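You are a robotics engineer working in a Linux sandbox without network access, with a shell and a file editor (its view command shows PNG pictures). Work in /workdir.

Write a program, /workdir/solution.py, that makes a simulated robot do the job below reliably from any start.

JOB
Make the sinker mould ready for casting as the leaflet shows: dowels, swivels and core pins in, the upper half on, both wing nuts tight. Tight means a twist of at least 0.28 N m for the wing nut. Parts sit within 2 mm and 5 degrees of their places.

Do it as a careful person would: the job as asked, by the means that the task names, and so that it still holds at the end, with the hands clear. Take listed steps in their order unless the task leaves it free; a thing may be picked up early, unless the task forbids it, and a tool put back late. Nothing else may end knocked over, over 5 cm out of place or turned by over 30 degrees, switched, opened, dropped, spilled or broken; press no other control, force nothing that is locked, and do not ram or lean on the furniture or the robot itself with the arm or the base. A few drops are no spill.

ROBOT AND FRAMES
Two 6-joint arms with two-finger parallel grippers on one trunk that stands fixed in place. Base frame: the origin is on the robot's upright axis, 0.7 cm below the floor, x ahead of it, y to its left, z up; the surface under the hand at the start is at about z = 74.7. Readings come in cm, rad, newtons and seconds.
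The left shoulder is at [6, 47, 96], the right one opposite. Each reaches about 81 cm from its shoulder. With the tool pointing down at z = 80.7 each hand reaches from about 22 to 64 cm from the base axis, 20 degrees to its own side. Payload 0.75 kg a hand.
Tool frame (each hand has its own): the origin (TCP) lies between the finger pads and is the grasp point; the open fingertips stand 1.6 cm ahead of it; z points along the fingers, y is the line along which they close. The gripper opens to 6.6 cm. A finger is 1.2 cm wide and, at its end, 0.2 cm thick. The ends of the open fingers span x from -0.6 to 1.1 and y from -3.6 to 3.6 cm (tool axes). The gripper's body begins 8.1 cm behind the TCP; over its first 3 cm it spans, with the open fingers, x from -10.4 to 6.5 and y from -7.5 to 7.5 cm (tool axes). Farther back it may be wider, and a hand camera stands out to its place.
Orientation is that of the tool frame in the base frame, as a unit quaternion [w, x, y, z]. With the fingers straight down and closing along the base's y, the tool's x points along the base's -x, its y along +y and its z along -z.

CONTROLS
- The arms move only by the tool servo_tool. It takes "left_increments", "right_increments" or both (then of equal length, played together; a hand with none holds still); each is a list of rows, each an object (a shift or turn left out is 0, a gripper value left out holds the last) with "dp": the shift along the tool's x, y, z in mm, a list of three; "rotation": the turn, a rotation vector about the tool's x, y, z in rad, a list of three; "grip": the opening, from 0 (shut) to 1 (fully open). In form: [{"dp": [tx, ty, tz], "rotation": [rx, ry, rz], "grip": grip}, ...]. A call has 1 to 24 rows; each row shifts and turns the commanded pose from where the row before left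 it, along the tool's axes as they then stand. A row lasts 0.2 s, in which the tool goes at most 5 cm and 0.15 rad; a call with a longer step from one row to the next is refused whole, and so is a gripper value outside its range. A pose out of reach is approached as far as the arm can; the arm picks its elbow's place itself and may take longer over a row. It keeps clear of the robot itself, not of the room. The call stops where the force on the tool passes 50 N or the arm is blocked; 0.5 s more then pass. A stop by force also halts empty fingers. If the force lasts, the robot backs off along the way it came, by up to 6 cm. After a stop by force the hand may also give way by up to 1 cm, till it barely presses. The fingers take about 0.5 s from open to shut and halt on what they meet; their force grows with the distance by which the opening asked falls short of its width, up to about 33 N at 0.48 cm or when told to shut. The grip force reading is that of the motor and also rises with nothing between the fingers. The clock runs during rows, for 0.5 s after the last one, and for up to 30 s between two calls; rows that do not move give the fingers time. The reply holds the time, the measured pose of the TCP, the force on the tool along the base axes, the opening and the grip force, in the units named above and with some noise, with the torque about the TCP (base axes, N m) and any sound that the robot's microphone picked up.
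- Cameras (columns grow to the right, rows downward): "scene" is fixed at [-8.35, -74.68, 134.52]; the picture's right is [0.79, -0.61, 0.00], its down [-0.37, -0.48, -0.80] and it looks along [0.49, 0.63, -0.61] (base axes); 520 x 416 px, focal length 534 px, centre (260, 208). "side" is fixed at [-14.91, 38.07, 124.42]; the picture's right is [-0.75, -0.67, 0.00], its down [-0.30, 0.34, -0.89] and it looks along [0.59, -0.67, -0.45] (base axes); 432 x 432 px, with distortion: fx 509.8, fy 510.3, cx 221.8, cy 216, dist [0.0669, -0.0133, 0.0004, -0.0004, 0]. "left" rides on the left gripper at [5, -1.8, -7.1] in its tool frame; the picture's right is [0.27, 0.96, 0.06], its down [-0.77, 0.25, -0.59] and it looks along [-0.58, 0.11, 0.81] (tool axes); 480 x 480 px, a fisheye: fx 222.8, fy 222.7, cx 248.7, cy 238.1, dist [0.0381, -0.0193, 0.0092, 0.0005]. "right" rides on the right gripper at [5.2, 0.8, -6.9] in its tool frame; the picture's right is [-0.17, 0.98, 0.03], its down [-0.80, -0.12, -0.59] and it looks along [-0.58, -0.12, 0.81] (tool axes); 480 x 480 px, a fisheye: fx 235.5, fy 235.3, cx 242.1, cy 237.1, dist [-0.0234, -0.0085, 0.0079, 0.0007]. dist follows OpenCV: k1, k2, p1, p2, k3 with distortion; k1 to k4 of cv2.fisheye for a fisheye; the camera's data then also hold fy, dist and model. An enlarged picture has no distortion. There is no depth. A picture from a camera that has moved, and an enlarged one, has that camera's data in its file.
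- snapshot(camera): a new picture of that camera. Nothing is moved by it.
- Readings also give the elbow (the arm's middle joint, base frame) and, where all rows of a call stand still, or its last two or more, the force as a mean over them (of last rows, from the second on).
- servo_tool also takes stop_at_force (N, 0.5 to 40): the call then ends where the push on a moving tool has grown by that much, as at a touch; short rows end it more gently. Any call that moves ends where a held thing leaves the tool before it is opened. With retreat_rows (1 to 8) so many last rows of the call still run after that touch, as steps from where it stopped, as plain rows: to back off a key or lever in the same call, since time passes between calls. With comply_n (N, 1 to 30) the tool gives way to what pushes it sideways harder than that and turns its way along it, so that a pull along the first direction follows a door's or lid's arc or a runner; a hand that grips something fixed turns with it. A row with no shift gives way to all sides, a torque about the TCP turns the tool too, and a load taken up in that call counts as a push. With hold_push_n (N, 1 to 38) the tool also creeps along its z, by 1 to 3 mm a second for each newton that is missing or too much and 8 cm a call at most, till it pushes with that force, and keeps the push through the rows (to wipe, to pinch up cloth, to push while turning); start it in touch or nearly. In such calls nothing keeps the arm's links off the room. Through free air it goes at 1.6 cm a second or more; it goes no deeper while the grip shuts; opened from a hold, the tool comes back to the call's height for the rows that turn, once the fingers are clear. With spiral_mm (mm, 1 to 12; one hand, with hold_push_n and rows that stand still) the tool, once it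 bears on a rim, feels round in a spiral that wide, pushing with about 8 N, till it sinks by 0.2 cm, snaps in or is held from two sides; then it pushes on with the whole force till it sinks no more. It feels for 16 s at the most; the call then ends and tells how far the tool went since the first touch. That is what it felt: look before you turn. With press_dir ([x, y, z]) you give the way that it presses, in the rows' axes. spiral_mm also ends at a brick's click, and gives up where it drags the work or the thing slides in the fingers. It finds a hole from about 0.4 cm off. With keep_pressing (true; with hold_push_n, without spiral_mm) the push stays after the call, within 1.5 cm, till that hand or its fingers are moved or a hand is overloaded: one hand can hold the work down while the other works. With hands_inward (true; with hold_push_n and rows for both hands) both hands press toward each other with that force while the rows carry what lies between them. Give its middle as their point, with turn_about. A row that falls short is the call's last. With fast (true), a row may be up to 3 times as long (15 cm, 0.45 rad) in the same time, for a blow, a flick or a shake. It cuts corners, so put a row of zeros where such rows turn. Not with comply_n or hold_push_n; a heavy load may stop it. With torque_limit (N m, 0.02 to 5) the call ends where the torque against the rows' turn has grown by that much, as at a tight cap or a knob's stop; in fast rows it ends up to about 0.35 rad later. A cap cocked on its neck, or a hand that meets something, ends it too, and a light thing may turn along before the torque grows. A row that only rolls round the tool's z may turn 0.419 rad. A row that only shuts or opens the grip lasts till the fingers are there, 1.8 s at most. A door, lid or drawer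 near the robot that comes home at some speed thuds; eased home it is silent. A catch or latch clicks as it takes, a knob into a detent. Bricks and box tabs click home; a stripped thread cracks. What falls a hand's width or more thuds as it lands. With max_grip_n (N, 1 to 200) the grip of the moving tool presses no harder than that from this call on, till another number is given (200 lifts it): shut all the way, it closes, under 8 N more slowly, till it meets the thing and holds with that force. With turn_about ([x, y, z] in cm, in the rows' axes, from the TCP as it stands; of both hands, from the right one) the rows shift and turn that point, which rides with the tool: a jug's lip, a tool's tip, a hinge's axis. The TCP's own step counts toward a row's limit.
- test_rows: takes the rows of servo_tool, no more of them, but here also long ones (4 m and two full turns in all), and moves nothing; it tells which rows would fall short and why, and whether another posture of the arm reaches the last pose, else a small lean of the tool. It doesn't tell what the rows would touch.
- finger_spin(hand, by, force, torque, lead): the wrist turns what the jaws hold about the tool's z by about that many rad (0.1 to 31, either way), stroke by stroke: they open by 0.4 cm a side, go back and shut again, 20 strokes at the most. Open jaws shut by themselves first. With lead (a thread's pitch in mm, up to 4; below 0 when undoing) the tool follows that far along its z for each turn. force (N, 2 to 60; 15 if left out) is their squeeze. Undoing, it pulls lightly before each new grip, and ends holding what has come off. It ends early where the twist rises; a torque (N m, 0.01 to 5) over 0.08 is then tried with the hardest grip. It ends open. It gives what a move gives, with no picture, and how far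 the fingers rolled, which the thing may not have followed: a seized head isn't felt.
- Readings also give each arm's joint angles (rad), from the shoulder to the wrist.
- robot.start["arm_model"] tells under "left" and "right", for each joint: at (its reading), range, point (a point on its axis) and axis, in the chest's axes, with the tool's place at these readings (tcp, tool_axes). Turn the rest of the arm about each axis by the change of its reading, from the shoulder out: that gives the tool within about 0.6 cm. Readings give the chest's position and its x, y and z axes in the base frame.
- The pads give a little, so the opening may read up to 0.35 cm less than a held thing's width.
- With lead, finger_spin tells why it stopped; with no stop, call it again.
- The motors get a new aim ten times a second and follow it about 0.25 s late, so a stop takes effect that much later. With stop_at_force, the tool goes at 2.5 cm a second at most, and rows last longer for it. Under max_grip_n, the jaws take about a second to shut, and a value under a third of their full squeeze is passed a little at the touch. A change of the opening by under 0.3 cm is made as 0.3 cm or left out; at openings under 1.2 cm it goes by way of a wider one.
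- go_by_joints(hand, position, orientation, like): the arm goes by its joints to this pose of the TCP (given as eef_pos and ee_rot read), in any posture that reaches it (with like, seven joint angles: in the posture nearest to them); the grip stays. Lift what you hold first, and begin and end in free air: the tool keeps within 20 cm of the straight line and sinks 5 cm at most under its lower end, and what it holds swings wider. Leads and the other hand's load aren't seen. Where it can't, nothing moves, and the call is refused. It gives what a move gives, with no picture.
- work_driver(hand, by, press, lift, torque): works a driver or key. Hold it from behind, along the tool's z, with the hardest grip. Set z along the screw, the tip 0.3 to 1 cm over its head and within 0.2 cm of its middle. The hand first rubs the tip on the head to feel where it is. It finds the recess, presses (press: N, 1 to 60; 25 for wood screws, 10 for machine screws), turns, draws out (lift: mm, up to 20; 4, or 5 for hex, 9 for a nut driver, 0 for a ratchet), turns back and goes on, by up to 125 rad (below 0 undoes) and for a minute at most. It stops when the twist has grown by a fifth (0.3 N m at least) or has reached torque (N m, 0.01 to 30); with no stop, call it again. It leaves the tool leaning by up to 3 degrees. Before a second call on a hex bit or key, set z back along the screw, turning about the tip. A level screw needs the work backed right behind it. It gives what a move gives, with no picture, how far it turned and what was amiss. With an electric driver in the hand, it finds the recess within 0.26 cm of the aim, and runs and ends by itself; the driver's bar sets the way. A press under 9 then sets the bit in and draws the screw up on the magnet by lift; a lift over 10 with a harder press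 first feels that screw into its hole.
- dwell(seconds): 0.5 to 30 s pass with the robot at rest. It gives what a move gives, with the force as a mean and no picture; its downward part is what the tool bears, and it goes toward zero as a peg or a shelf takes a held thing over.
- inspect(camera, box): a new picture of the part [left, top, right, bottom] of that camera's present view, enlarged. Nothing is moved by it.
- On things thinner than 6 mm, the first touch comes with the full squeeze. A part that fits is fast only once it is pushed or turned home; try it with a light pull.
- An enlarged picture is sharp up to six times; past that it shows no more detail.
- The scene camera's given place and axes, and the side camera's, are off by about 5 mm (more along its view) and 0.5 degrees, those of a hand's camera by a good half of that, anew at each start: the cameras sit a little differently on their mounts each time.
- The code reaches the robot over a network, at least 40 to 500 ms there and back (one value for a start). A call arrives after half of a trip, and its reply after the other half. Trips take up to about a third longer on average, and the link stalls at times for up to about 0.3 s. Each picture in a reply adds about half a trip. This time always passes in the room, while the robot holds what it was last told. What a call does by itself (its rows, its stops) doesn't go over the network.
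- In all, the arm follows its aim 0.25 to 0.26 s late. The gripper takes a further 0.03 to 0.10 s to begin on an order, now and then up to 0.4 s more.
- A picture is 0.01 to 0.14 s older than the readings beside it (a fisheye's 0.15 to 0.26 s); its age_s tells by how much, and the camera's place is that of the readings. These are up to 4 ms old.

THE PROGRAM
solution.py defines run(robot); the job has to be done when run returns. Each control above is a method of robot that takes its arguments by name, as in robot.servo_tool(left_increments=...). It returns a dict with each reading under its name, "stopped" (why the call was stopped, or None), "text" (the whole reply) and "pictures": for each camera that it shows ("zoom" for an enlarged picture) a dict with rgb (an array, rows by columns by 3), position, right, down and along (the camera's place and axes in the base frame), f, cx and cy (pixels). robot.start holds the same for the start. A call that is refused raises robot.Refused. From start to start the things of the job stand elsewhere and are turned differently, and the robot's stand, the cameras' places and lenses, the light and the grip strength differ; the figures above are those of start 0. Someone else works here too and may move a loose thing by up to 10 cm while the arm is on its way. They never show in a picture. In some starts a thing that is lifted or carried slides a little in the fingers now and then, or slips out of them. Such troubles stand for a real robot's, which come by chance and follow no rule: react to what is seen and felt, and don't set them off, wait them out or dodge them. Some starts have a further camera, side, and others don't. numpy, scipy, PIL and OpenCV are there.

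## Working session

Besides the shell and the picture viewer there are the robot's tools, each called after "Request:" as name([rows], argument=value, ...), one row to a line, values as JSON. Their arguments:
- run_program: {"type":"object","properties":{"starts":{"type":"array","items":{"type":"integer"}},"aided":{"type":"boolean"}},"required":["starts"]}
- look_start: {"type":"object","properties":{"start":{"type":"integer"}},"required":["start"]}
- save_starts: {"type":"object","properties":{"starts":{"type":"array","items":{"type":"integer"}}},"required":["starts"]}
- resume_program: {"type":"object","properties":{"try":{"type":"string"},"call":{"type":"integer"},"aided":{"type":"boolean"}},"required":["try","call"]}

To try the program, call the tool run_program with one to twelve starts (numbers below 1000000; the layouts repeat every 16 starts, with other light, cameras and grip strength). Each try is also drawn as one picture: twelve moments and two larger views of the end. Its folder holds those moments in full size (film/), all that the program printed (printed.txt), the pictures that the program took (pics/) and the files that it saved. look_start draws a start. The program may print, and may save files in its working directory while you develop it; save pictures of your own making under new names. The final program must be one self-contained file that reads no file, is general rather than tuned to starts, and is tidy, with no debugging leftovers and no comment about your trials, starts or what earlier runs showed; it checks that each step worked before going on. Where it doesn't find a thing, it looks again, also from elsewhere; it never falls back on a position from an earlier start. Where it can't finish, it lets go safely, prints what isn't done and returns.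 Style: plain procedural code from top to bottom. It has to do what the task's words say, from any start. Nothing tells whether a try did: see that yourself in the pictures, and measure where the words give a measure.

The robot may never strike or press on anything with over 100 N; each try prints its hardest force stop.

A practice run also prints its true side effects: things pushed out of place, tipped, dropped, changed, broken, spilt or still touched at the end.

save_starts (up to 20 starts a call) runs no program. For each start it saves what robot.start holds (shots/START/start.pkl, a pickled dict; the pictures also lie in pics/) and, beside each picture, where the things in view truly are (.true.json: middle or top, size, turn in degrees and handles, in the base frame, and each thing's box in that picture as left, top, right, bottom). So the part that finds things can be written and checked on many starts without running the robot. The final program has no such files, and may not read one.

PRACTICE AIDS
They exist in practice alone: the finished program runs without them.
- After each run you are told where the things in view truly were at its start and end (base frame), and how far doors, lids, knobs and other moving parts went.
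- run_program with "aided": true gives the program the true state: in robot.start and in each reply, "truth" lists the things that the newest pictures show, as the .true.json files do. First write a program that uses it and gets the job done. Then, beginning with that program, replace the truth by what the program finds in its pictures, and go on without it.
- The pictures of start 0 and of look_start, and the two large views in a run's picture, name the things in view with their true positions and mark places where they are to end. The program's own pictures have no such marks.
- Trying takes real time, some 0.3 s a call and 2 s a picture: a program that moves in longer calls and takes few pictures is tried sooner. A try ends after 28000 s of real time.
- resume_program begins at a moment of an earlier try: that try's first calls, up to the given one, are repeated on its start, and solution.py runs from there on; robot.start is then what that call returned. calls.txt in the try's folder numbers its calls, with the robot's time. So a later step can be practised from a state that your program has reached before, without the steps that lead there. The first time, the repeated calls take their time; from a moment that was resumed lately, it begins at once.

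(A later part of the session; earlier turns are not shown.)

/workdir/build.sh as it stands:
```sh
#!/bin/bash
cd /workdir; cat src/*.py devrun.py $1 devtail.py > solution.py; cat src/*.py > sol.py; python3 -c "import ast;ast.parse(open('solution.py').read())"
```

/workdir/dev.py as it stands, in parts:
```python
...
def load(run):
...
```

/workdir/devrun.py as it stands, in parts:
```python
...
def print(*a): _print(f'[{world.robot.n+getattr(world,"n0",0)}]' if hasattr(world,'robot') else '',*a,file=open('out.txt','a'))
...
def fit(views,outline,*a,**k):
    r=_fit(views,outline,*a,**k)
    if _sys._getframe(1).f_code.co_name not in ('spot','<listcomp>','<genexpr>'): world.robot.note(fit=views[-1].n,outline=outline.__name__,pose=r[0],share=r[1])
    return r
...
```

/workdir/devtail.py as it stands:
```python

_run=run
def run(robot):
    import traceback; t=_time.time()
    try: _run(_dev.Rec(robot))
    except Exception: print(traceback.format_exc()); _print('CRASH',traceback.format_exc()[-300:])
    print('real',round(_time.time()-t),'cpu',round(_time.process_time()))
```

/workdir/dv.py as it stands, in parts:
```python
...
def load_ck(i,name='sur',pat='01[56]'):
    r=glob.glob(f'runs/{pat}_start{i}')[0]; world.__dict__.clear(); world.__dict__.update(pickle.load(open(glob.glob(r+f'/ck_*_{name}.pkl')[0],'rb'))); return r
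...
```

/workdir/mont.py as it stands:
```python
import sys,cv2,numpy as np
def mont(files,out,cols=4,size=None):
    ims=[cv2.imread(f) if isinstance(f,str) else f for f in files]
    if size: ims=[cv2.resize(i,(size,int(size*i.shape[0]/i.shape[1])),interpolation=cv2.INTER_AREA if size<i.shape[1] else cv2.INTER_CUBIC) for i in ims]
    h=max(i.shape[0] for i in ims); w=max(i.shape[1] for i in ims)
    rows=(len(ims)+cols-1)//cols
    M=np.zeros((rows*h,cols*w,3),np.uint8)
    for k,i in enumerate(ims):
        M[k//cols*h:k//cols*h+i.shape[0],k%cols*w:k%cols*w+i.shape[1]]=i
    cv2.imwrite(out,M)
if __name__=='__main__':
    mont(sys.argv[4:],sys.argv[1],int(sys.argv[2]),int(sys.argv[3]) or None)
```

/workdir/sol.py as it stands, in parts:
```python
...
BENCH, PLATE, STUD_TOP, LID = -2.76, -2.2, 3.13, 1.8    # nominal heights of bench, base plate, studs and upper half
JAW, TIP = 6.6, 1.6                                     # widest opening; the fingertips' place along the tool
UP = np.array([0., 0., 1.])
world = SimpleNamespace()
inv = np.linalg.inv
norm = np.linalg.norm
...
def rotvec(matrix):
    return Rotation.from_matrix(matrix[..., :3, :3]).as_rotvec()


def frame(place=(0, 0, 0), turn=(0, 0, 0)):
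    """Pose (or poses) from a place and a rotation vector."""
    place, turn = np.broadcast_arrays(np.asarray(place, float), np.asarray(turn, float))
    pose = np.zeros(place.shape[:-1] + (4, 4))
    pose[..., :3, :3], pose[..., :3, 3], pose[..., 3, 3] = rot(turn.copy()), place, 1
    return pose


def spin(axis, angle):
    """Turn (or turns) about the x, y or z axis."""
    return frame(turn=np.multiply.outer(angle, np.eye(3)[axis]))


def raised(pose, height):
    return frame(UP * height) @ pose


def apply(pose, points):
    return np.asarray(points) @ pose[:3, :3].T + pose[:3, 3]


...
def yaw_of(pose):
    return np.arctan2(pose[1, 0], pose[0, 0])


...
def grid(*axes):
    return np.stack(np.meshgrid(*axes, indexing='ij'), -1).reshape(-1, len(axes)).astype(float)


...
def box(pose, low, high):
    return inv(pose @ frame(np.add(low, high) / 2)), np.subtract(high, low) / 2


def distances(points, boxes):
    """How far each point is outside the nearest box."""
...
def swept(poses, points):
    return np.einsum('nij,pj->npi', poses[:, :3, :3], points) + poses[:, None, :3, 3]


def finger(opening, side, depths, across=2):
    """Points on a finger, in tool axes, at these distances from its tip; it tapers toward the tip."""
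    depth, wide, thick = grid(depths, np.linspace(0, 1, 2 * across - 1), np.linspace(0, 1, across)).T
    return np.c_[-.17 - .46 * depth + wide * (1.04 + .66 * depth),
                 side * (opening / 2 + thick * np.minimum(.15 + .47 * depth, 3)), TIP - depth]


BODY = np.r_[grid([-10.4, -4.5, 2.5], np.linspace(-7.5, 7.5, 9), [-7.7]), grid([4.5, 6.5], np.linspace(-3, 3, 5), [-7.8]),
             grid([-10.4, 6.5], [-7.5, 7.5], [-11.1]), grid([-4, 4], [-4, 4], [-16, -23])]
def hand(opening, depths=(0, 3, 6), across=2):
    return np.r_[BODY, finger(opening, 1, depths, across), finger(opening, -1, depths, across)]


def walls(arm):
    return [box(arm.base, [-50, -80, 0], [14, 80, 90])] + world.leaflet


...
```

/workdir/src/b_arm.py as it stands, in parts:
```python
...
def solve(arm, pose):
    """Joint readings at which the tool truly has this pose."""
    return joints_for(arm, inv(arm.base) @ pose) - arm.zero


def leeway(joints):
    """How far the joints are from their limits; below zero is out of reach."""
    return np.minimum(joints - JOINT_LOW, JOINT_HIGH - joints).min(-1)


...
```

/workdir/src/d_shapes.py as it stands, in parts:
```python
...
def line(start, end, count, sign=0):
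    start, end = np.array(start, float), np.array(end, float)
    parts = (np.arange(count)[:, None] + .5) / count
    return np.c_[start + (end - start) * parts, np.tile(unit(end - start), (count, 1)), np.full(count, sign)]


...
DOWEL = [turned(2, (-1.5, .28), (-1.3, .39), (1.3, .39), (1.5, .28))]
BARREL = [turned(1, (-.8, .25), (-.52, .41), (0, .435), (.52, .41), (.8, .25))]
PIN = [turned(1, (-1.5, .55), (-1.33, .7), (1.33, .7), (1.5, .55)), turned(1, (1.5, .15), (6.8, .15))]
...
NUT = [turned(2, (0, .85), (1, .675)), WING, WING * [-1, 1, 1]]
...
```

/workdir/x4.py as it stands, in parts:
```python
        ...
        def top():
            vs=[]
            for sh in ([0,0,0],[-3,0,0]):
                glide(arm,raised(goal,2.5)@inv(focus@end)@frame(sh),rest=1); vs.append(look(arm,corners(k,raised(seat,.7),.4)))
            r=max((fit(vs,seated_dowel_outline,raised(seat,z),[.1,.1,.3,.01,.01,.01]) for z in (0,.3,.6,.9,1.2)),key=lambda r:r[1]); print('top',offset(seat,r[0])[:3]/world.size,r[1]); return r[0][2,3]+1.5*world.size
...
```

```bash
cd /workdir && cat > t12.py <<'E'
from dv import *
for r,ns in (('runs/017_start0',(58,60,61,62)),('runs/006_start0',(13,14,15,16,17,18))):
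  for x in dev.load(r):
    if x[1]=='servo_tool' and x[0] in ns: print(x[0],x[3]['right_eef_pos'],x[3]['right_wrist_force'],x[3]['right_joint angles'],len(list(x[2].values())[0]),np.sum([y['dp'] for y in list(x[2].values())[0]],0),[l for l in x[3]['text'].split('\n') if 'allow' in l])
E
python3 t12.py
```

```text
58 [48.14, -5.92, 78.78] [-4.0, -1.5, 20.3] [0.674, 0.967, 0.0, 0.956, 0.328, 1.117, 1.89] 2 [ 16.063  12.528 -29.431] ["right joints allow a turn about the tool's z of: [1.047, -4.887]"]
60 [48.16, -5.93, 78.78] [2.2, 1.4, 0.0] [0.674, 0.963, 0.0, 0.963, 0.33, 1.112, 1.887] 1 [0. 0. 0.] ["right joints allow a turn about the tool's z of: [1.047, -4.887]"]
61 [47.66, -6.94, 79.61] [4.3, 2.7, -1.9] [0.665, 0.911, 0.0, 1.038, 0.332, 1.094, 1.873] 5 [ 16.021   2.328 -46.044] ["right joints allow a turn about the tool's z of: [1.047, -4.887]"]
62 [47.66, -6.92, 79.62] [0.2, 0.5, -0.3] [0.665, 0.911, 0.0, 1.038, 0.333, 1.094, 1.869] 1 [0. 0. 0.] ["right joints allow a turn about the tool's z of: [1.047, -4.887]"]
13 [24.08, -37.4, 81.71] [0.7, 0.1, -0.4] [0.724, -0.154, 0.0, 2.752, -0.586, 0.449, 0.375] 24 [132.732 198.164  15.791] ["right joints allow a turn about the tool's z of: [1.571, 0.0]"]
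14 [24.08, -37.41, 81.71] [0.1, 1.1, 0.0] [0.723, -0.154, 0.0, 2.752, -0.585, 0.449, 0.374] 24 [ 41.262 239.892  -6.783] ["right joints allow a turn about the tool's z of: [1.571, 0.0]"]
15 [24.08, -37.41, 81.71] [-0.3, 0.5, -0.3] [0.723, -0.154, 0.0, 2.752, -0.585, 0.449, 0.374] 5 [ 0.015 27.327 -1.229] ["right joints allow a turn about the tool's z of: [1.571, 0.0]"]
17 [24.08, -37.41, 81.71] [-0.4, 0.5, 0.7] [0.723, -0.154, 0.0, 2.752, -0.585, 0.449, 0.374] 24 [165.201 232.793 115.322] ["right joints allow a turn about the tool's z of: [1.571, 0.0]"]
18 [24.08, -37.41, 81.71] [0.4, 1.5, -0.1] [0.723, -0.154, 0.0, 2.752, -0.585, 0.449, 0.374] 10 [-79.022  61.318  50.34 ] ["right joints allow a turn about the tool's z of: [1.571, 0.0]"]
```

```bash
cd /workdir && cp -r src bak/src_b && cat > src/g_kinds.py <<'E'
# ---------------------------------------------------------------- the parts, their seats and the ways to hold them

TILTS = np.radians(np.arange(-48, 49, 6))


def grips(axes, width, low, high, cost=0., place=0.):
    """Tool poses from above in these axes, closing along y and tilted about it, each with its width and cost.  The
    fingertips reach down to `low`, and the part of the pads under `high` is centred on `place` along x."""
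    pad, found = finger(0, 0, np.linspace(0, 2, 21), 6), []
    for tilt in TILTS:
        points = apply(spin(1, np.pi + tilt), pad)
        lift = low * world.size - points[:, 2].min()
        middle = points[points[:, 2] + lift < high * world.size, 0].mean()
        found.append((axes @ frame([place * world.size - middle, 0, lift]) @ spin(1, np.pi + tilt),
                      width * world.size, cost + tilt ** 2))
    return found


def make_kind(name, outline, solids, holds, turns, rests, seats, drop=0., lean=.1, cell=.08):
    """`turns` map the part onto itself and `rests` are the ways it lies on a level top.  The hand has to fit with the
    part `drop` above its seat, and its closing line may slope by `lean`."""
    def sized(pose):
        return frame(pose[:3, 3] * world.size, rotvec(pose))
    poses, widths, costs = map(np.array, zip(*holds))
    return SimpleNamespace(name=name, outline=outline, solids=[solid * world.size for solid in solids], grips=poses,
                           widths=widths, costs=costs, turns=turns, drop=drop * world.size, lean=lean, cell=cell,
                           rests=[sized(rest) for rest in rests], seats=[sized(frame(seat)) for seat in seats])


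def make_kinds():
    same, across, round_, back = spin(2, np.radians([0, 90, 180, 270]))
    steps = spin(2, np.radians(np.arange(0, 360, 15)))
    world.dowel = make_kind(
        'dowel', dowel_outline, DOWEL, grips(same, .78, .3, 1.3) + grips(spin(1, -np.pi / 2), .78, -.28, .1, 1, .8),
        np.r_[steps, spin(0, np.pi) @ steps], [frame(UP * 1.5), raised(spin(1, np.pi / 2), .39)],
        [[-7.3, 1.9, 0], [7.3, 1.9, 0]], drop=.5)
    world.swivel = make_kind(
        'swivel', swivel_outline, BARREL + [grid([-.63, .63], [-2.2, 2.2], [-.1, .1])],
        grips(across, .87, -.33, .1) + grips(same, 4.39, -.33, .1, .3),
        np.array([same, round_, spin(0, np.pi), spin(1, np.pi)]), [frame(UP * .435)],
        [[x, -1.91, 0] for x in (0, -5.8, 5.8)], drop=.38)
    world.pin = make_kind(
        'core pin', pin_outline, PIN,
        [hold for axes in (across, back) for hold in grips(axes, 1.4, -.5, .1) + grips(axes, 1.4, -.22, .1, .5)],
        spin(1, np.radians([0, -7, 7, -14, 14, -20, 20])), [frame(UP * .7)], [[x, -4.39, 0] for x in (-2.9, 2.9)], lean=.36)
    world.lid = make_kind(
        'upper half', lid_outline, [grid([-9.8, 9.8], [-2.8, 2.8], [0, LID])],
        grips(same, 5.6, .45, LID) + grips(round_, 5.6, .45, LID), same[None], [same], [[0, 0, 0]], cell=.2)
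    world.nut = make_kind(
        'wing nut', nut_outline, NUT, grips(same, 1.65, .15, .6) + grips(across, 3.76, 1, 1.9, .3),
        np.array([same, round_]), [same], [[x, 0, STUD_TOP] for x in (-8.5, 8.5)])
    world.kinds = [world.dowel, world.swivel, world.pin, world.lid, world.nut]


def obstacles(arm, but=None):
    """Boxes round the bench, the lower half and all parts but one."""
    fixed = [([-99, -99, -9], [99, 99, BENCH]), ([-11.6, -5.8, -9], [11.6, 3.2, PLATE]), ([-9.8, -2.8, -9], [9.8, 2.8, 0])]
    for end in (-1, 1):
        fixed += [([2.9 * end - .49, -5.4, -9], [2.9 * end + .49, -3.8, -.74]),
                  ([8.5 * end - .38, -.38, -9], [8.5 * end + .38, .38, STUD_TOP])]
    return (walls(arm) + [box(np.eye(4), *np.multiply(ends, world.size)) for ends in fixed]
            + [box(part.pose, solid.min(0), solid.max(0)) for part in world.parts if part is not but
               for solid in part.kind.solids])


def effort(arm, part, poses, openings):
    """How awkward each tool pose at this part is; infinite where it is out of reach or the hand does not fit."""
    costs, good = np.full(len(poses), np.inf), (poses[:, 2, 2] < -.4) & (abs(poses[:, 2, 1]) < part.kind.lean)
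    if good.any():
        good[good] = np.minimum(leeway(solve(arm, poses[good])), leeway(solve(arm, raised(poses[good], 4)))) > 0
    if good.any():
        poses, boxes = poses[good], obstacles(arm, part)
        joints, body = solve(arm, raised(poses, 2)), distances(swept(poses, BODY), boxes).min(1)
        fingers = np.hstack([swept(poses @ frame(np.outer(np.minimum(openings[good], JAW), [0, side / 2, 0])),
                                   finger(0, side, (0, .5, 1, 1.5, 2.1, 2.8, 3.6, 4.5, 6), 3)) for side in (-1, 1)])
        near = [other for other in boxes if distances(poses[0, :3, 3], [other]) < 7]
        costs[good] = (4 * np.maximum(1.05 - joints[:, 2], 0) ** 2 + .3 * np.maximum(abs(joints[:, 5]) - 2.3, 0)
                       + 2 * np.maximum(.6 - distances(fingers + .7 * UP, near).min(1), 0) ** 2 + np.maximum(1 - body, 0)
                       + np.where(np.minimum(distances(fingers, near).min(1), body - .2) > -.04, 0, np.inf))
    return costs


def stations(arm, part, poses, holds, openings):
    """For each hold, the effort and the tool pose of the easiest way to have the part at one of these poses."""
    tools = (np.array(poses)[:, None] @ part.kind.turns).reshape(-1, 1, 4, 4) @ holds
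    costs = effort(arm, part, tools.reshape(-1, 4, 4), np.tile(openings, len(tools))).reshape(tools.shape[:2])
    return costs.min(0), tools[costs.argmin(0), np.arange(len(holds))]


def seat_poses(kind, seat):
    yaws = np.radians(np.arange(0, 180, 15)) if kind is world.nut else np.zeros(1)
    return raised(seat, kind.drop) @ spin(2, yaws)


def free_poses(part):
    """Poses on free spots of the bench, where a part can be put down to be taken anew."""
    kind = part.kind
    others = [box(np.eye(4), [-12.5, -6.5, -9], [12.5, 99, 9]), *walls(world.arms[0])]
    others += [box(other.pose, solid.min(0), solid.max(0)) for other in world.parts if other is not part
               for solid in other.kind.solids]
    poses = []
    for wanted in apply(world.base, [[30, 0, 0], [36, 22, 0], [36, -22, 0]]):
        spots = grid(np.arange(-9, 10, 3), np.arange(-9, 10, 3), [0])
        spots = spots[np.argsort(norm(spots, axis=1))] + [*wanted[:2], BENCH * world.size]
        for yaw in np.radians([0] if kind is world.dowel else np.arange(0, 360, 30)):
            for pose in frame(spots) @ spin(2, yaw) @ kind.rests[0]:
                points = np.vstack(kind.solids)
                points = apply(pose, grid(*np.linspace(points.min(0), points.max(0), 9).T[:2], [0]))
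                if min(distances(points, others).min(), norm(points[:, None, :2] - world.clutter, axis=2).min()) > 2.5:
                    poses.append(pose)
                    break
    return poses


def table(part, groups, slack):
    """Efforts and tool poses by group of poses, arm and grip."""
    rows = [[stations(arm, part, poses, part.kind.grips, part.kind.widths + slack) for arm in world.arms] for poses in groups]
    return (np.array([[cell[column] for cell in row] for row in rows]) for column in (0, 1))


def plan(part, seat):
    """The first leg of the easiest way to the seat, which may lead over free spots where the part is taken anew."""
    kind = part.kind
    (taking,), (starts,) = table(part, [[part.pose]], .9)
    ahead, ends = table(part, [seat_poses(kind, seat)], .5)
    if 1.6 < (taking + kind.costs + ahead).min() and taking.min() < np.inf:
        spots, tools = table(part, [[pose] for pose in free_poses(part) or [part.pose]], .9)
        final, ends = ahead, np.r_[ends, tools]
        for _ in range(2):
            onward = (spots + kind.costs + ahead.min(0)).min((1, 2))
            ahead = np.r_[final, spots + 1.2 + onward[:, None, None]]
    totals = taking + kind.costs + ahead
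    end, side, grip = np.unravel_index(totals.argmin(), totals.shape)
    return SimpleNamespace(cost=totals.min(), part=part, arm=world.arms[side], hold=kind.grips[grip], width=kind.widths[grip],
                           start=starts[side, grip], end=ends[end, side, grip], final=end == 0)


E
cat > tplan.py <<'E'
from dv import *
import json,time
LAY=pickle.load(open('layouts.pkl','rb'))
def setup(i):
    load_ck(i); make_kinds(); P,parts,cl=LAY[i]
    world.leaflet=[box(P@spin(0,1.1),[-21,0,-15],[21,29.7,0])]
    world.parts=[SimpleNamespace(kind=[k for k in world.kinds if k.name==n][0],pose=Q) for n,Q in parts]
    for p in world.parts: p.pose=frame([*p.pose[:2,3],(PLATE if p.pose[2,3]>-1*world.size else BENCH)*world.size],UP*yaw_of(p.pose))@p.kind.rests[0]
    world.clutter=np.vstack([apply(Q,grid([-3,0,3],[-1.5,1.5],[0]))[:,:2] for n,Q in cl])
if __name__=='__main__':
  for i in map(int,sys.argv[1:] or range(16)):
    setup(i); t=time.time(); out=[]
    for k in world.kinds:
        ps=[p for p in world.parts if p.kind is k]; ps.sort(key=lambda p:p.pose[0,3])
        for p,seat in zip(ps,sorted(k.seats,key=lambda s:s[0,3])):
            o=k.name[0]
            for leg in range(4):
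                l=plan(p,seat)
                if l.cost>99: o+='(INF)'; break
                g=[j for j in range(len(k.grips)) if (k.grips[j]==l.hold).all()][0]
                o+='%s%s%d/%.1f'%(l.arm.hand[0].upper(),'abcdef'[g//len(TILTS)],round(np.degrees(TILTS[g%len(TILTS)])),l.cost)
                if l.final: break
                p.pose=l.end@inv(l.hold); o+='>'
                if k is world.pin: p.pose=frame(p.pose[:3,3],UP*np.arctan2(-p.pose[0,1],p.pose[1,1]))
            out.append(o); p.pose=seat
    print(i,' '.join(out),round(time.time()-t,1))
E
python3 tplan.py
```

```text
Traceback (most recent call last):
  File "/workdir/tplan.py", line 18, in <module>
    l=plan(p,seat)
      ^^^^
NameError: name 'plan' is not defined. Did you mean: 'play'?
```

```bash
cd /workdir && ./build.sh x4.py && export OMP_NUM_THREADS=1 && (python3 tplan.py 0 1 2 3 4 5 6 7 > tmp/p1 & python3 tplan.py 8 9 10 11 12 13 14 15 > tmp/p2; wait; cat tmp/p1 tmp/p2)
```

```text
0 dRa18/0.2 dRa0/0.0 sRa-18/0.1 sRa0/0.0 sRa6/0.0 cRa0/0.0 cRa0/0.0 uRa-24/1.3 wRa-12/0.0 wRa0/0.0 2.2
1 dLa0/0.0 dRa-18/0.1 sLa6/0.0 sLb-18/0.4 sLa12/0.0 cRc18/0.2 cRa-6/0.0 uLa0/0.0 wLa-18/0.1 wRa-12/0.1 2.1
2 dLa-42/0.8 dRa-18/0.1 sLa6/0.0 sLa24/0.3 sRa12/0.1 cRc12/0.1 cRa0/0.0 uLb24/0.3 wLb-6/0.3 wRa18/0.2 1.9
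3 dLa-30/0.3 dRa-30/0.4 sLa24/0.2 sLa-36/0.5 sLa0/1.8>Ra-36/0.6 cRc0/1.2>La-12/0.0 cRb-12/0.8 u(INF) wLa-24/0.2 wRa-18/0.4 5.6
4 dLa-30/0.4 dRa-30/0.3 sRa-24/0.7 sRa12/0.1 sRa-6/0.0 cRa0/0.0 cRc6/0.0 uLa0/1.4>Ra24/0.2 wLa-24/0.2 w(INF) 2.3
5 dLa-12/0.0 dRa-18/0.1 sLa6/0.0 sLb-30/0.6 sRa12/0.1 cRc12/0.1 cRa0/0.0 uLb24/0.2 wLb12/0.4 wRa-12/0.1 1.8
6 dRa-36/0.5 dRa-6/0.0 sRb-24/0.6 sRa12/0.1 sRa6/0.0 cRa0/0.0 cRa0/0.0 uLa0/1.3>Rb-18/0.1 wLa-42/0.6 wRa0/0.0 2.1
7 dRa-6/0.1 dRa0/0.0 sRa0/0.0 sRa0/0.0 sRa-6/0.0 cRc0/0.0 cRa0/0.0 uRb30/0.8 wRa-30/0.4 wRa0/0.0 2.0
8 dLa-24/0.2 dRa-24/0.2 sLa18/0.1 sLb-42/1.6 sRa24/0.2 cRc24/0.2 cRa-6/0.0 uLa-6/1.9>Rb-42/0.7 wRb-48/1.4 wRa-18/0.1 2.6
9 dLa0/0.0 dLa-18/0.1 sLa18/0.1 sLa-42/0.6 sRa24/0.2 cLa0/0.0 cRa-6/0.0 uLa6/0.0 wLa-6/0.0 wRa-18/0.1 2.4
10 dLa-18/0.1 dRa-18/0.1 s(INF) sLa18/0.2 sRa24/0.2 cLc12/0.1 cRc0/0.0 uLa-36/0.5 wLa-12/0.0 wRa-12/0.1 1.6
11 dLa0/0.0 dLa0/0.0 sLa6/0.0 sLa0/0.0 sLb-18/0.4 cRc0/1.2>Lc0/0.0 cRc18/0.1 uLb12/0.0 wLa0/0.0 wLb-12/0.8 7.1
12 dLa-30/0.4 dRa-12/0.1 sRa-30/2.3>La-30/0.4 sRb-24/0.6 sRa-18/0.1 cRc12/0.1 cRa0/0.0 uLa0/1.5>Ra30/0.3 wLa-30/0.3 w(INF) 2.2
13 dLa0/0.0 dRa-6/0.0 sRa-30/0.4 sRa12/0.0 sRa6/0.0 cLa0/0.0 cRa0/0.0 uRa6/0.4 wLa0/0.0 wRa0/0.0 2.9
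14 dRa-48/0.9 dRa-18/0.1 sLa12/0.1 sLa30/0.4 sRa12/0.0 c(INF) cRa0/0.0 uLb36/0.5 wLa-12/0.1 wRa-12/0.0 1.6
15 dLa0/0.0 dRa-12/0.1 sLa-6/0.0 sLa-6/0.0 sLa-18/0.1 cRc18/0.2 cRa0/0.0 uLa-12/0.0 wLa12/0.1 w(INF) 2.3
```

```bash
cd /workdir && cat > t13.py <<'E'
from tplan import *
def why(arm,p,poses,slack):
    k=p.kind; T=((np.array(poses)[:,None]@k.turns).reshape(-1,1,4,4)@k.grips); out=[]
    for ti in range(len(T)):
      for g in range(len(k.grips)):
        t=T[ti,g]; q=solve(arm,t)
        if t[2,2]>-.4 or abs(t[2,1])>k.lean or min(leeway(q),leeway(solve(arm,raised(t,4))))<-.1: continue
        B=obstacles(arm,p); o=min(JAW,k.widths[g]+slack); f=apply(t,np.r_[finger(o,1,(0,.5,1,1.5,2.1,2.8,3.6,4.5,6),3),finger(o,-1,(0,.5,1,1.5,2.1,2.8,3.6,4.5,6),3)])
        df=[distances(f,[b]).min() for b in B]; db=[distances(apply(t,BODY),[b]).min() for b in B]
        out.append((min(min(df),min(db)),'%s%s%d t%d lee%.2f f%.2f(%d) b%.1f(%d)'%(arm.hand[0],'abcdef'[g//17],round(np.degrees(TILTS[g%17])),ti,min(leeway(q),leeway(solve(arm,raised(t,4)))),min(df),np.argmin(df),min(db),np.argmin(db))))
    return out
for i,name,near in ((3,'u',None),(4,'w',(1,-7)),(10,'s',(-7,5)),(12,'w',(-7,6)),(14,'c',(-5,5)),(15,'w',(6,4))):
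    setup(i); k=[k for k in world.kinds if k.name[0]==name][0]
    p=min([p for p in world.parts if p.kind is k],key=lambda p:norm(p.pose[:2,3]-(near or 0)))
    print(i,name,p.pose[:2,3]/world.size,np.degrees(yaw_of(p.pose)).round(),[(round(norm(d[:2]),1),np.degrees(np.arctan2(d[1],d[0])).round()) for a in world.arms for d in [(p.pose[:3,3] if near else 0)-apply(a.base,a.shoulder)]])
    for stage in (0,1):
        if stage:
            for kk in world.kinds[:world.kinds.index(k) if False else [x.name for x in world.kinds].index(k.name)]:
                for q,s in zip([q for q in world.parts if q.kind is kk],kk.seats): q.pose=s
        o=sum([why(a,p,[p.pose] if near else k.seats,.9) for a in world.arms],[]); print('   ',[x[1] for x in sorted(o,reverse=True)[:5]])
E
python3 t13.py
```

```text
3 u [-26.746  -7.753] 111.0 [(np.float64(67.8), np.float64(55.0)), (np.float64(70.1), np.float64(141.0))]
    ['rb-48 t0 lee-0.04 f0.63(4) b1.0(8)', 'ra48 t0 lee-0.04 f0.63(4) b0.7(8)', 'ra42 t0 lee-0.09 f0.63(4) b1.4(8)']
    ['rb-48 t0 lee-0.04 f0.34(12) b1.0(8)', 'ra48 t0 lee-0.04 f0.34(12) b0.7(8)', 'ra42 t0 lee-0.09 f0.34(12) b1.4(8)']
4 w [ 1.253 -7.056] -152.0 [(np.float64(67.8), np.float64(31.0)), (np.float64(54.2), np.float64(131.0))]
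    ['ra24 t1 lee0.30 f-0.08(3) b1.8(8)', 'ra-42 t1 lee-0.02 f-0.09(3) b2.0(24)', 'la-42 t1 lee-0.06 f-0.09(3) b2.0(24)', 'ra-36 t0 lee0.27 f-0.07(3) b-0.1(8)', 'rb-12 t0 lee-0.02 f-0.09(7) b4.4(8)']
    ['ra-24 t1 lee0.17 f-0.10(3) b3.4(9)', 'la-24 t1 lee-0.02 f-0.10(3) b3.4(9)', 'ra24 t0 lee0.16 f-0.13(3) b2.7(9)', 'ra-18 t0 lee0.32 f-0.15(3) b1.6(8)', 'ra18 t0 lee0.20 f-0.17(3) b3.2(9)']
10 s [-7.834  5.827] -136.0 [(np.float64(63.8), np.float64(61.0)), (np.float64(74.9), np.float64(147.0))]
    ['lb-12 t1 lee-0.06 f-0.49(4) b-0.1(1)', 'lb-18 t1 lee0.08 f-0.59(4) b0.9(1)', 'lb12 t0 lee-0.01 f-0.60(4) b3.4(6)', 'lb-24 t1 lee0.16 f-0.71(4) b1.9(1)', 'lb18 t0 lee0.11 f-0.76(4) b3.4(6)']
    ['lb-12 t1 lee-0.06 f-0.49(4) b-0.1(1)', 'lb-18 t1 lee0.08 f-0.59(4) b0.9(1)', 'lb12 t0 lee-0.01 f-0.60(4) b3.4(6)', 'lb-24 t1 lee0.16 f-0.71(4) b1.9(1)', 'lb18 t0 lee0.11 f-0.76(4) b3.4(6)']
12 w [-6.748  6.173] 10.0 [(np.float64(71.3), np.float64(60.0)), (np.float64(73.6), np.float64(142.0))]
    []
    []
14 c [-4.903  4.893] -81.0 [(np.float64(65.4), np.float64(50.0)), (np.float64(72.1), np.float64(136.0))]
    ['lb-30 t1 lee-0.10 f-0.11(4) b2.3(6)', 'lb-42 t3 lee-0.08 f-0.15(4) b1.3(9)', 'lb-36 t1 lee-0.01 f-0.21(4) b2.2(6)', 'lb-24 t0 lee-0.04 f-0.28(4) b2.1(6)', 'la-30 t1 lee-0.10 f-0.30(4) b2.1(6)']
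    ['lb-42 t3 lee-0.08 f-0.15(4) b1.3(9)', 'lb-30 t1 lee-0.10 f-0.15(10) b2.3(6)', 'lb-36 t1 lee-0.01 f-0.21(4) b2.2(6)', 'lb-24 t0 lee-0.04 f-0.28(4) b2.1(6)', 'la-30 t1 lee-0.10 f-0.30(4) b2.1(6)']
15 w [6.028 4.368] 148.0 [(np.float64(64.8), np.float64(50.0)), (np.float64(61.8), np.float64(147.0))]
    ['lb-18 t1 lee0.08 f-0.71(4) b3.9(8)', 'lb-24 t1 lee0.17 f-0.71(4) b3.9(8)', 'lb-30 t1 lee0.24 f-0.71(4) b3.5(4)', 'ra-6 t0 lee-0.05 f-0.71(4) b3.1(8)', 'ra-12 t0 lee0.13 f-0.76(4) b2.8(8)']
    ['ra-18 t0 lee0.22 f-0.80(9) b2.5(8)', 'lb24 t0 lee-0.03 f-0.82(9) b0.7(9)', 'lb-24 t1 lee0.17 f-0.83(9) b2.7(9)', 'lb-36 t1 lee0.06 f-0.85(9) b0.7(9)', 'lb-30 t1 lee0.24 f-0.88(9) b1.7(9)']
```

```bash
cd /workdir && cat > t14.py <<'E'
from tplan import *
st=pickle.load(open('shots/3/start.pkl','rb')); print(st['arm_model']['right']['range'],st['arm_model']['left']['range'])
setup(3); k=world.lid
for a in world.arms:
    print(a.crank,a.links)
    for g in range(34):
        q=solve(a,k.grips[g]); 
        if q[2]>.3: print(a.hand,g,np.degrees(TILTS[g%17]).round(),q,solve(a,raised(k.grips[g],4)))
E
python3 t14.py
```

```text
[[-3.05433, 3.05433], [-1.81514, 1.22173], [0.0, 0.0], [0.03491, 3.10669], [-3.05433, 3.05433], [-1.8326, 2.19911], [-3.05433, 3.05433]] [[-3.05433, 3.05433], [-1.81514, 1.22173], [0.0, 0.0], [0.03491, 3.10669], [-3.05433, 3.05433], [-1.8326, 2.19911], [-3.05433, 3.05433]]
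0.19611240332115637 (np.float64(30.582601262809543), np.float64(29.995081263433846), np.float64(19.973036824679415))
0.19598801586290615 (np.float64(30.585725428702847), np.float64(30.000283331995384), np.float64(19.973066865156188))
right 15 42.0 [0.638 1.292 0.468 0.626 0.914 2.117] [0.639 1.216 0.487 0.603 0.96  2.158]
right 16 48.0 [0.619 1.238 0.633 0.82  0.807 1.922] [0.62  1.156 0.661 0.786 0.843 1.975]
right 17 -48.0 [ 0.623  1.24   0.61   0.806  0.818 -1.196] [ 0.623  1.16   0.635  0.771  0.856 -1.143]
right 18 -42.0 [ 0.642  1.31   0.416  0.61   0.939 -0.996] [ 0.643  1.236  0.43   0.588  0.987 -0.954]
```

```bash
cd /workdir && python3 - <<'E'
s=open('src/g_kinds.py').read()
i=s.index('def grips(');j=s.index('def obstacles(')
s=s[:i]+'''def grips(width, opening, low, high, cost=0., places=((0, 0),), yaws=(0,), lying=np.eye(4)):
    """Ways to pinch a part from above at these places, with the tool turned by these yaws and tilted about its
    closing line.  The fingertips reach down to `low`, and the part of the pads under `high` is centred on the place."""
    pad, found = finger(0, 0, np.linspace(0, 2, 21), 6), []
    for tilt in TILTS:
        points = apply(spin(1, np.pi + tilt), pad)
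        lift = low * world.size - points[:, 2].min()
        tool = frame([-points[points[:, 2] + lift < high * world.size, 0].mean(), 0, lift]) @ spin(1, np.pi + tilt)
        found += [(lying @ frame([x * world.size, y * world.size, 0], UP * np.radians(yaw)) @ tool,
                   width * world.size, min(opening * world.size, JAW), cost + tilt ** 2) for x, y in places for yaw in yaws]
    return found


def make_kind(name, outline, solids, holds, turns, rests, seats, drop=0., lean=.1, cell=.08):
    """`turns` map the part onto itself and `rests` are the ways it lies on a level top.  The hand has to fit with the
    part `drop` above its seat, and its closing line may slope by `lean`."""
    def sized(pose):
        return frame(pose[:3, 3] * world.size, rotvec(pose))
    poses, widths, openings, costs = map(np.array, zip(*holds))
    return SimpleNamespace(name=name, outline=outline, solids=[solid * world.size for solid in solids], grips=poses,
                           widths=widths, openings=openings, costs=costs, turns=turns, drop=drop * world.size, lean=lean,
                           cell=cell, rests=[sized(rest) for rest in rests], seats=[sized(frame(seat)) for seat in seats])


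def make_kinds():
    same, half, steps = np.eye(4), spin(2, np.pi), spin(2, np.radians(np.arange(0, 360, 15)))
    world.dowel = make_kind(
        'dowel', dowel_outline, DOWEL,
        grips(.78, 1.8, .3, 1.3) + grips(.78, 1.8, -.28, .1, 1, [(.8, 0)], lying=spin(1, -np.pi / 2)),
        np.r_[steps, spin(0, np.pi) @ steps], [frame(UP * 1.5), raised(spin(1, np.pi / 2), .39)],
        [[-7.3, 1.9, 0], [7.3, 1.9, 0]], drop=.5)
    world.swivel = make_kind(
        'swivel', swivel_outline, BARREL + [grid([-.63, .63], [-2.2, 2.2], [-.1, .1])],
        grips(.87, 1.9, -.33, .1, yaws=[90]) + grips(4.39, 5.3, -.33, .1, .3)
        + grips(1.27, 2, -.33, .1, 2, [(0, 1.56)], [55, 72, 90, 108, 125]),
        np.array([same, half, spin(0, np.pi), spin(1, np.pi)]), [frame(UP * .435)],
        [[x, -1.91, 0] for x in (0, -5.8, 5.8)], drop=.38)
    world.pin = make_kind(
        'core pin', pin_outline, PIN,
        grips(1.4, 2.4, -.5, .1, yaws=[-90, 90]) + grips(1.4, 2, -.22, .1, .6, [(0, 0), (0, -1), (0, 1)], [-90, 90])
        + grips(.3, 1.3, -.35, .1, 3, [(0, 2.8)], [-90, 90]),
        spin(1, np.radians([0, -7, 7, -14, 14, -20, 20])), [frame(UP * .7)], [[x, -4.39, 0] for x in (-2.9, 2.9)], lean=.36)
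    world.lid = make_kind(
        'upper half', lid_outline, [grid([-9.8, 9.8], [-2.8, 2.8], [0, LID])],
        [hold for x in (0, -1, 1, -2, 2) for hold in grips(5.6, 8, .45, LID, .8 * abs(x), [(x, 0)], [0, 180])],
        same[None], [same], [[0, 0, 0]], cell=.2)
    world.nut = make_kind(
        'wing nut', nut_outline, NUT,
        grips(1.65, 2.6, .15, .6) + grips(1.47, 2.2, .62, .9, .8) + grips(3.76, 4.7, 1, 1.9, .3)
        + grips(1.65, 3.3, .15, .6, 2, yaws=[-40, -22, 22, 40]) + grips(.34, 1.3, 1.1, 1.8, 2.5, [(1.4, 0)], [0, 180]),
        np.array([same, half]), [same], [[x, 0, STUD_TOP] for x in (-8.5, 8.5)])
    world.kinds = [world.dowel, world.swivel, world.pin, world.lid, world.nut]


'''+s[j:]
s=s.replace("def table(part, groups, slack)","def table(part, groups, openings)").replace("part.kind.widths + slack)","openings)")
s=s.replace("[[part.pose]], .9)","[[part.pose]], kind.openings)").replace("seat)], .5)","seat)], kind.widths + .5)").replace("[part.pose]], .9)","[part.pose]], kind.openings)")
s=s.replace("width=kind.widths[grip],\n","width=kind.widths[grip],\n                           opening=kind.openings[grip],")
open('src/g_kinds.py','w').write(s)
s=open('tplan.py').read()
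s=s.replace("'abcdef'[g//len(TILTS)],round(np.degrees(TILTS[g%len(TILTS)]))","'%.1f:'%(l.opening/world.size),round(np.degrees(np.arccos(-l.start[2,2])))")
s=s.replace("    for k in world.kinds:\n","    print('first',[(p.kind.name,round(c,1)) for p in world.parts for c in [(list(table(p,[[p.pose]],p.kind.openings))[0]+p.kind.costs).min()] if c>1])\n    for k in world.kinds:\n")
open('tplan.py','w').write(s)
E
./build.sh x4.py && export OMP_NUM_THREADS=1 && (python3 tplan.py 3 4 10 > tmp/p1 & python3 tplan.py 12 14 15 > tmp/p2; wait; cat tmp/p1 tmp/p2)
```

```text
first []
3 dL1.8:30/0.3 dR1.8:30/0.4 sL1.9:24/0.2 sL1.9:36/0.5 sL1.9:0/1.8>R1.9:36/0.6 cR2.4:0/1.2>L2.4:12/0.0 cR2.0:21/0.9 uL6.7:0/3.1>R6.7:48/1.9 wL2.6:24/0.2 wR2.6:18/0.4 15.6
first []
4 dL1.8:30/0.4 dR1.8:30/0.3 sR1.9:24/0.7 sR1.9:12/0.1 sR1.9:6/0.0 cR2.4:0/0.0 cR2.4:6/0.0 uL6.5:0/1.4>R6.5:24/0.2 wL2.6:24/0.3 wR2.2:6/0.8 7.1
first [('swivel', np.float64(2.3))]
10 dL1.8:18/0.1 dR1.8:18/0.1 sL2.0:30/3.6>L1.9:12/0.0 sL1.9:18/0.2 sR1.9:24/0.2 cL2.4:12/0.1 cR2.4:0/0.0 uL7.1:36/0.5 wL2.6:12/0.0 wR2.6:12/0.1 7.2
first [('wing nut', np.float64(inf))]
12 dL1.8:30/0.4 dR1.8:12/0.1 sR1.9:30/2.4>L1.9:30/0.4 sR5.3:24/0.6 sR1.9:18/0.1 cR2.4:12/0.1 cR2.4:0/0.0 uL6.7:0/1.5>R6.7:30/0.3 wL2.6:30/0.3 w(INF) 7.1
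first [('core pin', np.float64(inf))]
14 dR1.8:48/0.9 dR1.8:18/0.1 sL1.9:12/0.1 sL1.9:30/0.4 sR1.9:12/0.0 c(INF) cR2.4:7/0.0 uL6.1:36/0.5 wL2.6:12/0.1 wR2.6:12/0.0 4.7
first [('wing nut', np.float64(2.7))]
15 dL1.8:0/0.0 dR1.8:12/0.1 sL1.9:6/0.0 sL1.9:6/0.0 sL1.9:18/0.1 cR2.4:18/0.2 cR2.4:0/0.0 uL6.5:12/0.0 wL2.6:12/0.1 w(INF) 7.1
```

```bash
cd /workdir && python3 - <<'E'
s=open('src/g_kinds.py').read()
s=s.replace(" + grips(.34, 1.3, 1.1, 1.8, 2.5, [(1.4, 0)], [0, 180]),"," + grips(.34, 1.3, 1.1, 1.8, 2.5, [(1.4, 0)], [0, 180])\n        + grips(.34, 1.8, 1.2, 1.8, 3, [(1.4, 0)], [-40, -22, 22, 40, 140, 158, 202, 220]),")
open('src/g_kinds.py','w').write(s)
s=open('t13.py').read()
s=s.replace("k.widths[g]+slack","k.openings[g]").replace("'abcdef'[g//17],round(np.degrees(TILTS[g%17]))","'%.1f:az%d:'%(o/world.size,np.degrees(np.arctan2(t[1,2],t[0,2]))),round(np.degrees(np.arccos(-t[2,2])))*np.sign(t[2,0])")
s=s.replace("((3,'u',None),(4,'w',(1,-7)),(10,'s',(-7,5)),","(").replace("out.append((min(min(df),min(db)),","out.append((min(min(df),min(db)-.2,3*leeway(q)),")
open('t13.py','w').write(s)
E
./build.sh x4.py; python3 t13.py
```

```text
12 w [-6.748  6.173] 10.0 [(np.float64(71.3), np.float64(60.0)), (np.float64(73.6), np.float64(142.0))]
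    ['l1.8:az49:-48 t0 lee-0.00 f0.29(4) b0.6(6)', 'l1.8:az49:-36 t1 lee0.01 f-0.03(6) b2.5(6)', 'r1.8:az149:-48 t0 lee-0.01 f0.33(4) b0.6(4)', 'l1.8:az49:-42 t1 lee0.07 f-0.04(6) b2.5(6)', 'l1.8:az49:-42 t0 lee-0.02 f0.36(4) b1.2(6)']
    ['l1.8:az31:48 t1 lee0.00 f-0.38(9) b-0.2(2)', 'l1.8:az31:-48 t1 lee0.00 f-0.49(9) b2.7(9)', 'r1.8:az149:-42 t0 lee-0.05 f-0.59(9) b-0.1(9)', 'l1.8:az49:-42 t0 lee-0.02 f-0.59(9) b0.8(9)', 'l1.8:az31:42 t1 lee-0.03 f-0.59(9) b1.3(2)']
14 c [-4.903  4.893] -81.0 [(np.float64(65.4), np.float64(50.0)), (np.float64(72.1), np.float64(136.0))]
    ['l1.3:az8:-36 t0 lee-0.04 f-0.11(4) b0.9(6)', 'l2.0:az-3:-31 t1 lee-0.03 f-0.15(4) b3.0(6)', 'l2.0:az8:-24 t0 lee-0.04 f-0.15(4) b2.1(6)', 'l1.3:az20:-31 t2 lee0.01 f-0.17(4) b0.5(6)', 'l2.0:az-6:-44 t3 lee-0.04 f-0.18(4) b1.3(9)']
    ['l1.3:az8:-36 t0 lee-0.04 f-0.11(4) b0.9(6)', 'l2.0:az-3:-31 t1 lee-0.03 f-0.15(4) b3.0(6)', 'l2.0:az8:-24 t0 lee-0.04 f-0.15(4) b2.1(6)', 'l1.3:az20:-31 t2 lee0.01 f-0.17(4) b0.5(6)', 'l2.0:az-6:-44 t3 lee-0.04 f-0.18(4) b1.3(9)']
15 w [6.028 4.368] 148.0 [(np.float64(64.8), np.float64(50.0)), (np.float64(61.8), np.float64(147.0))]
    ['r1.8:az-172:-30 t0 lee0.19 f0.54(4) b3.7(8)', 'r1.8:az-172:24 t0 lee0.16 f0.54(4) b4.9(8)', 'r1.8:az-172:-36 t0 lee0.22 f0.45(4) b3.9(8)', 'r1.8:az-172:-24 t0 lee0.15 f0.55(4) b3.7(8)', 'r1.8:az-172:30 t0 lee0.20 f0.39(4) b4.2(2)']
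    ['r1.8:az-172:12 t0 lee-0.03 f-0.08(9) b4.6(8)', 'r1.8:az-172:-18 t0 lee0.08 f-0.08(9) b3.8(8)', 'r1.8:az-172:18 t0 lee0.10 f-0.09(9) b4.7(8)', 'r1.8:az-172:-24 t0 lee0.15 f-0.09(9) b3.7(8)', 'r1.8:az-172:-30 t0 lee0.19 f-0.12(9) b3.7(8)']
```

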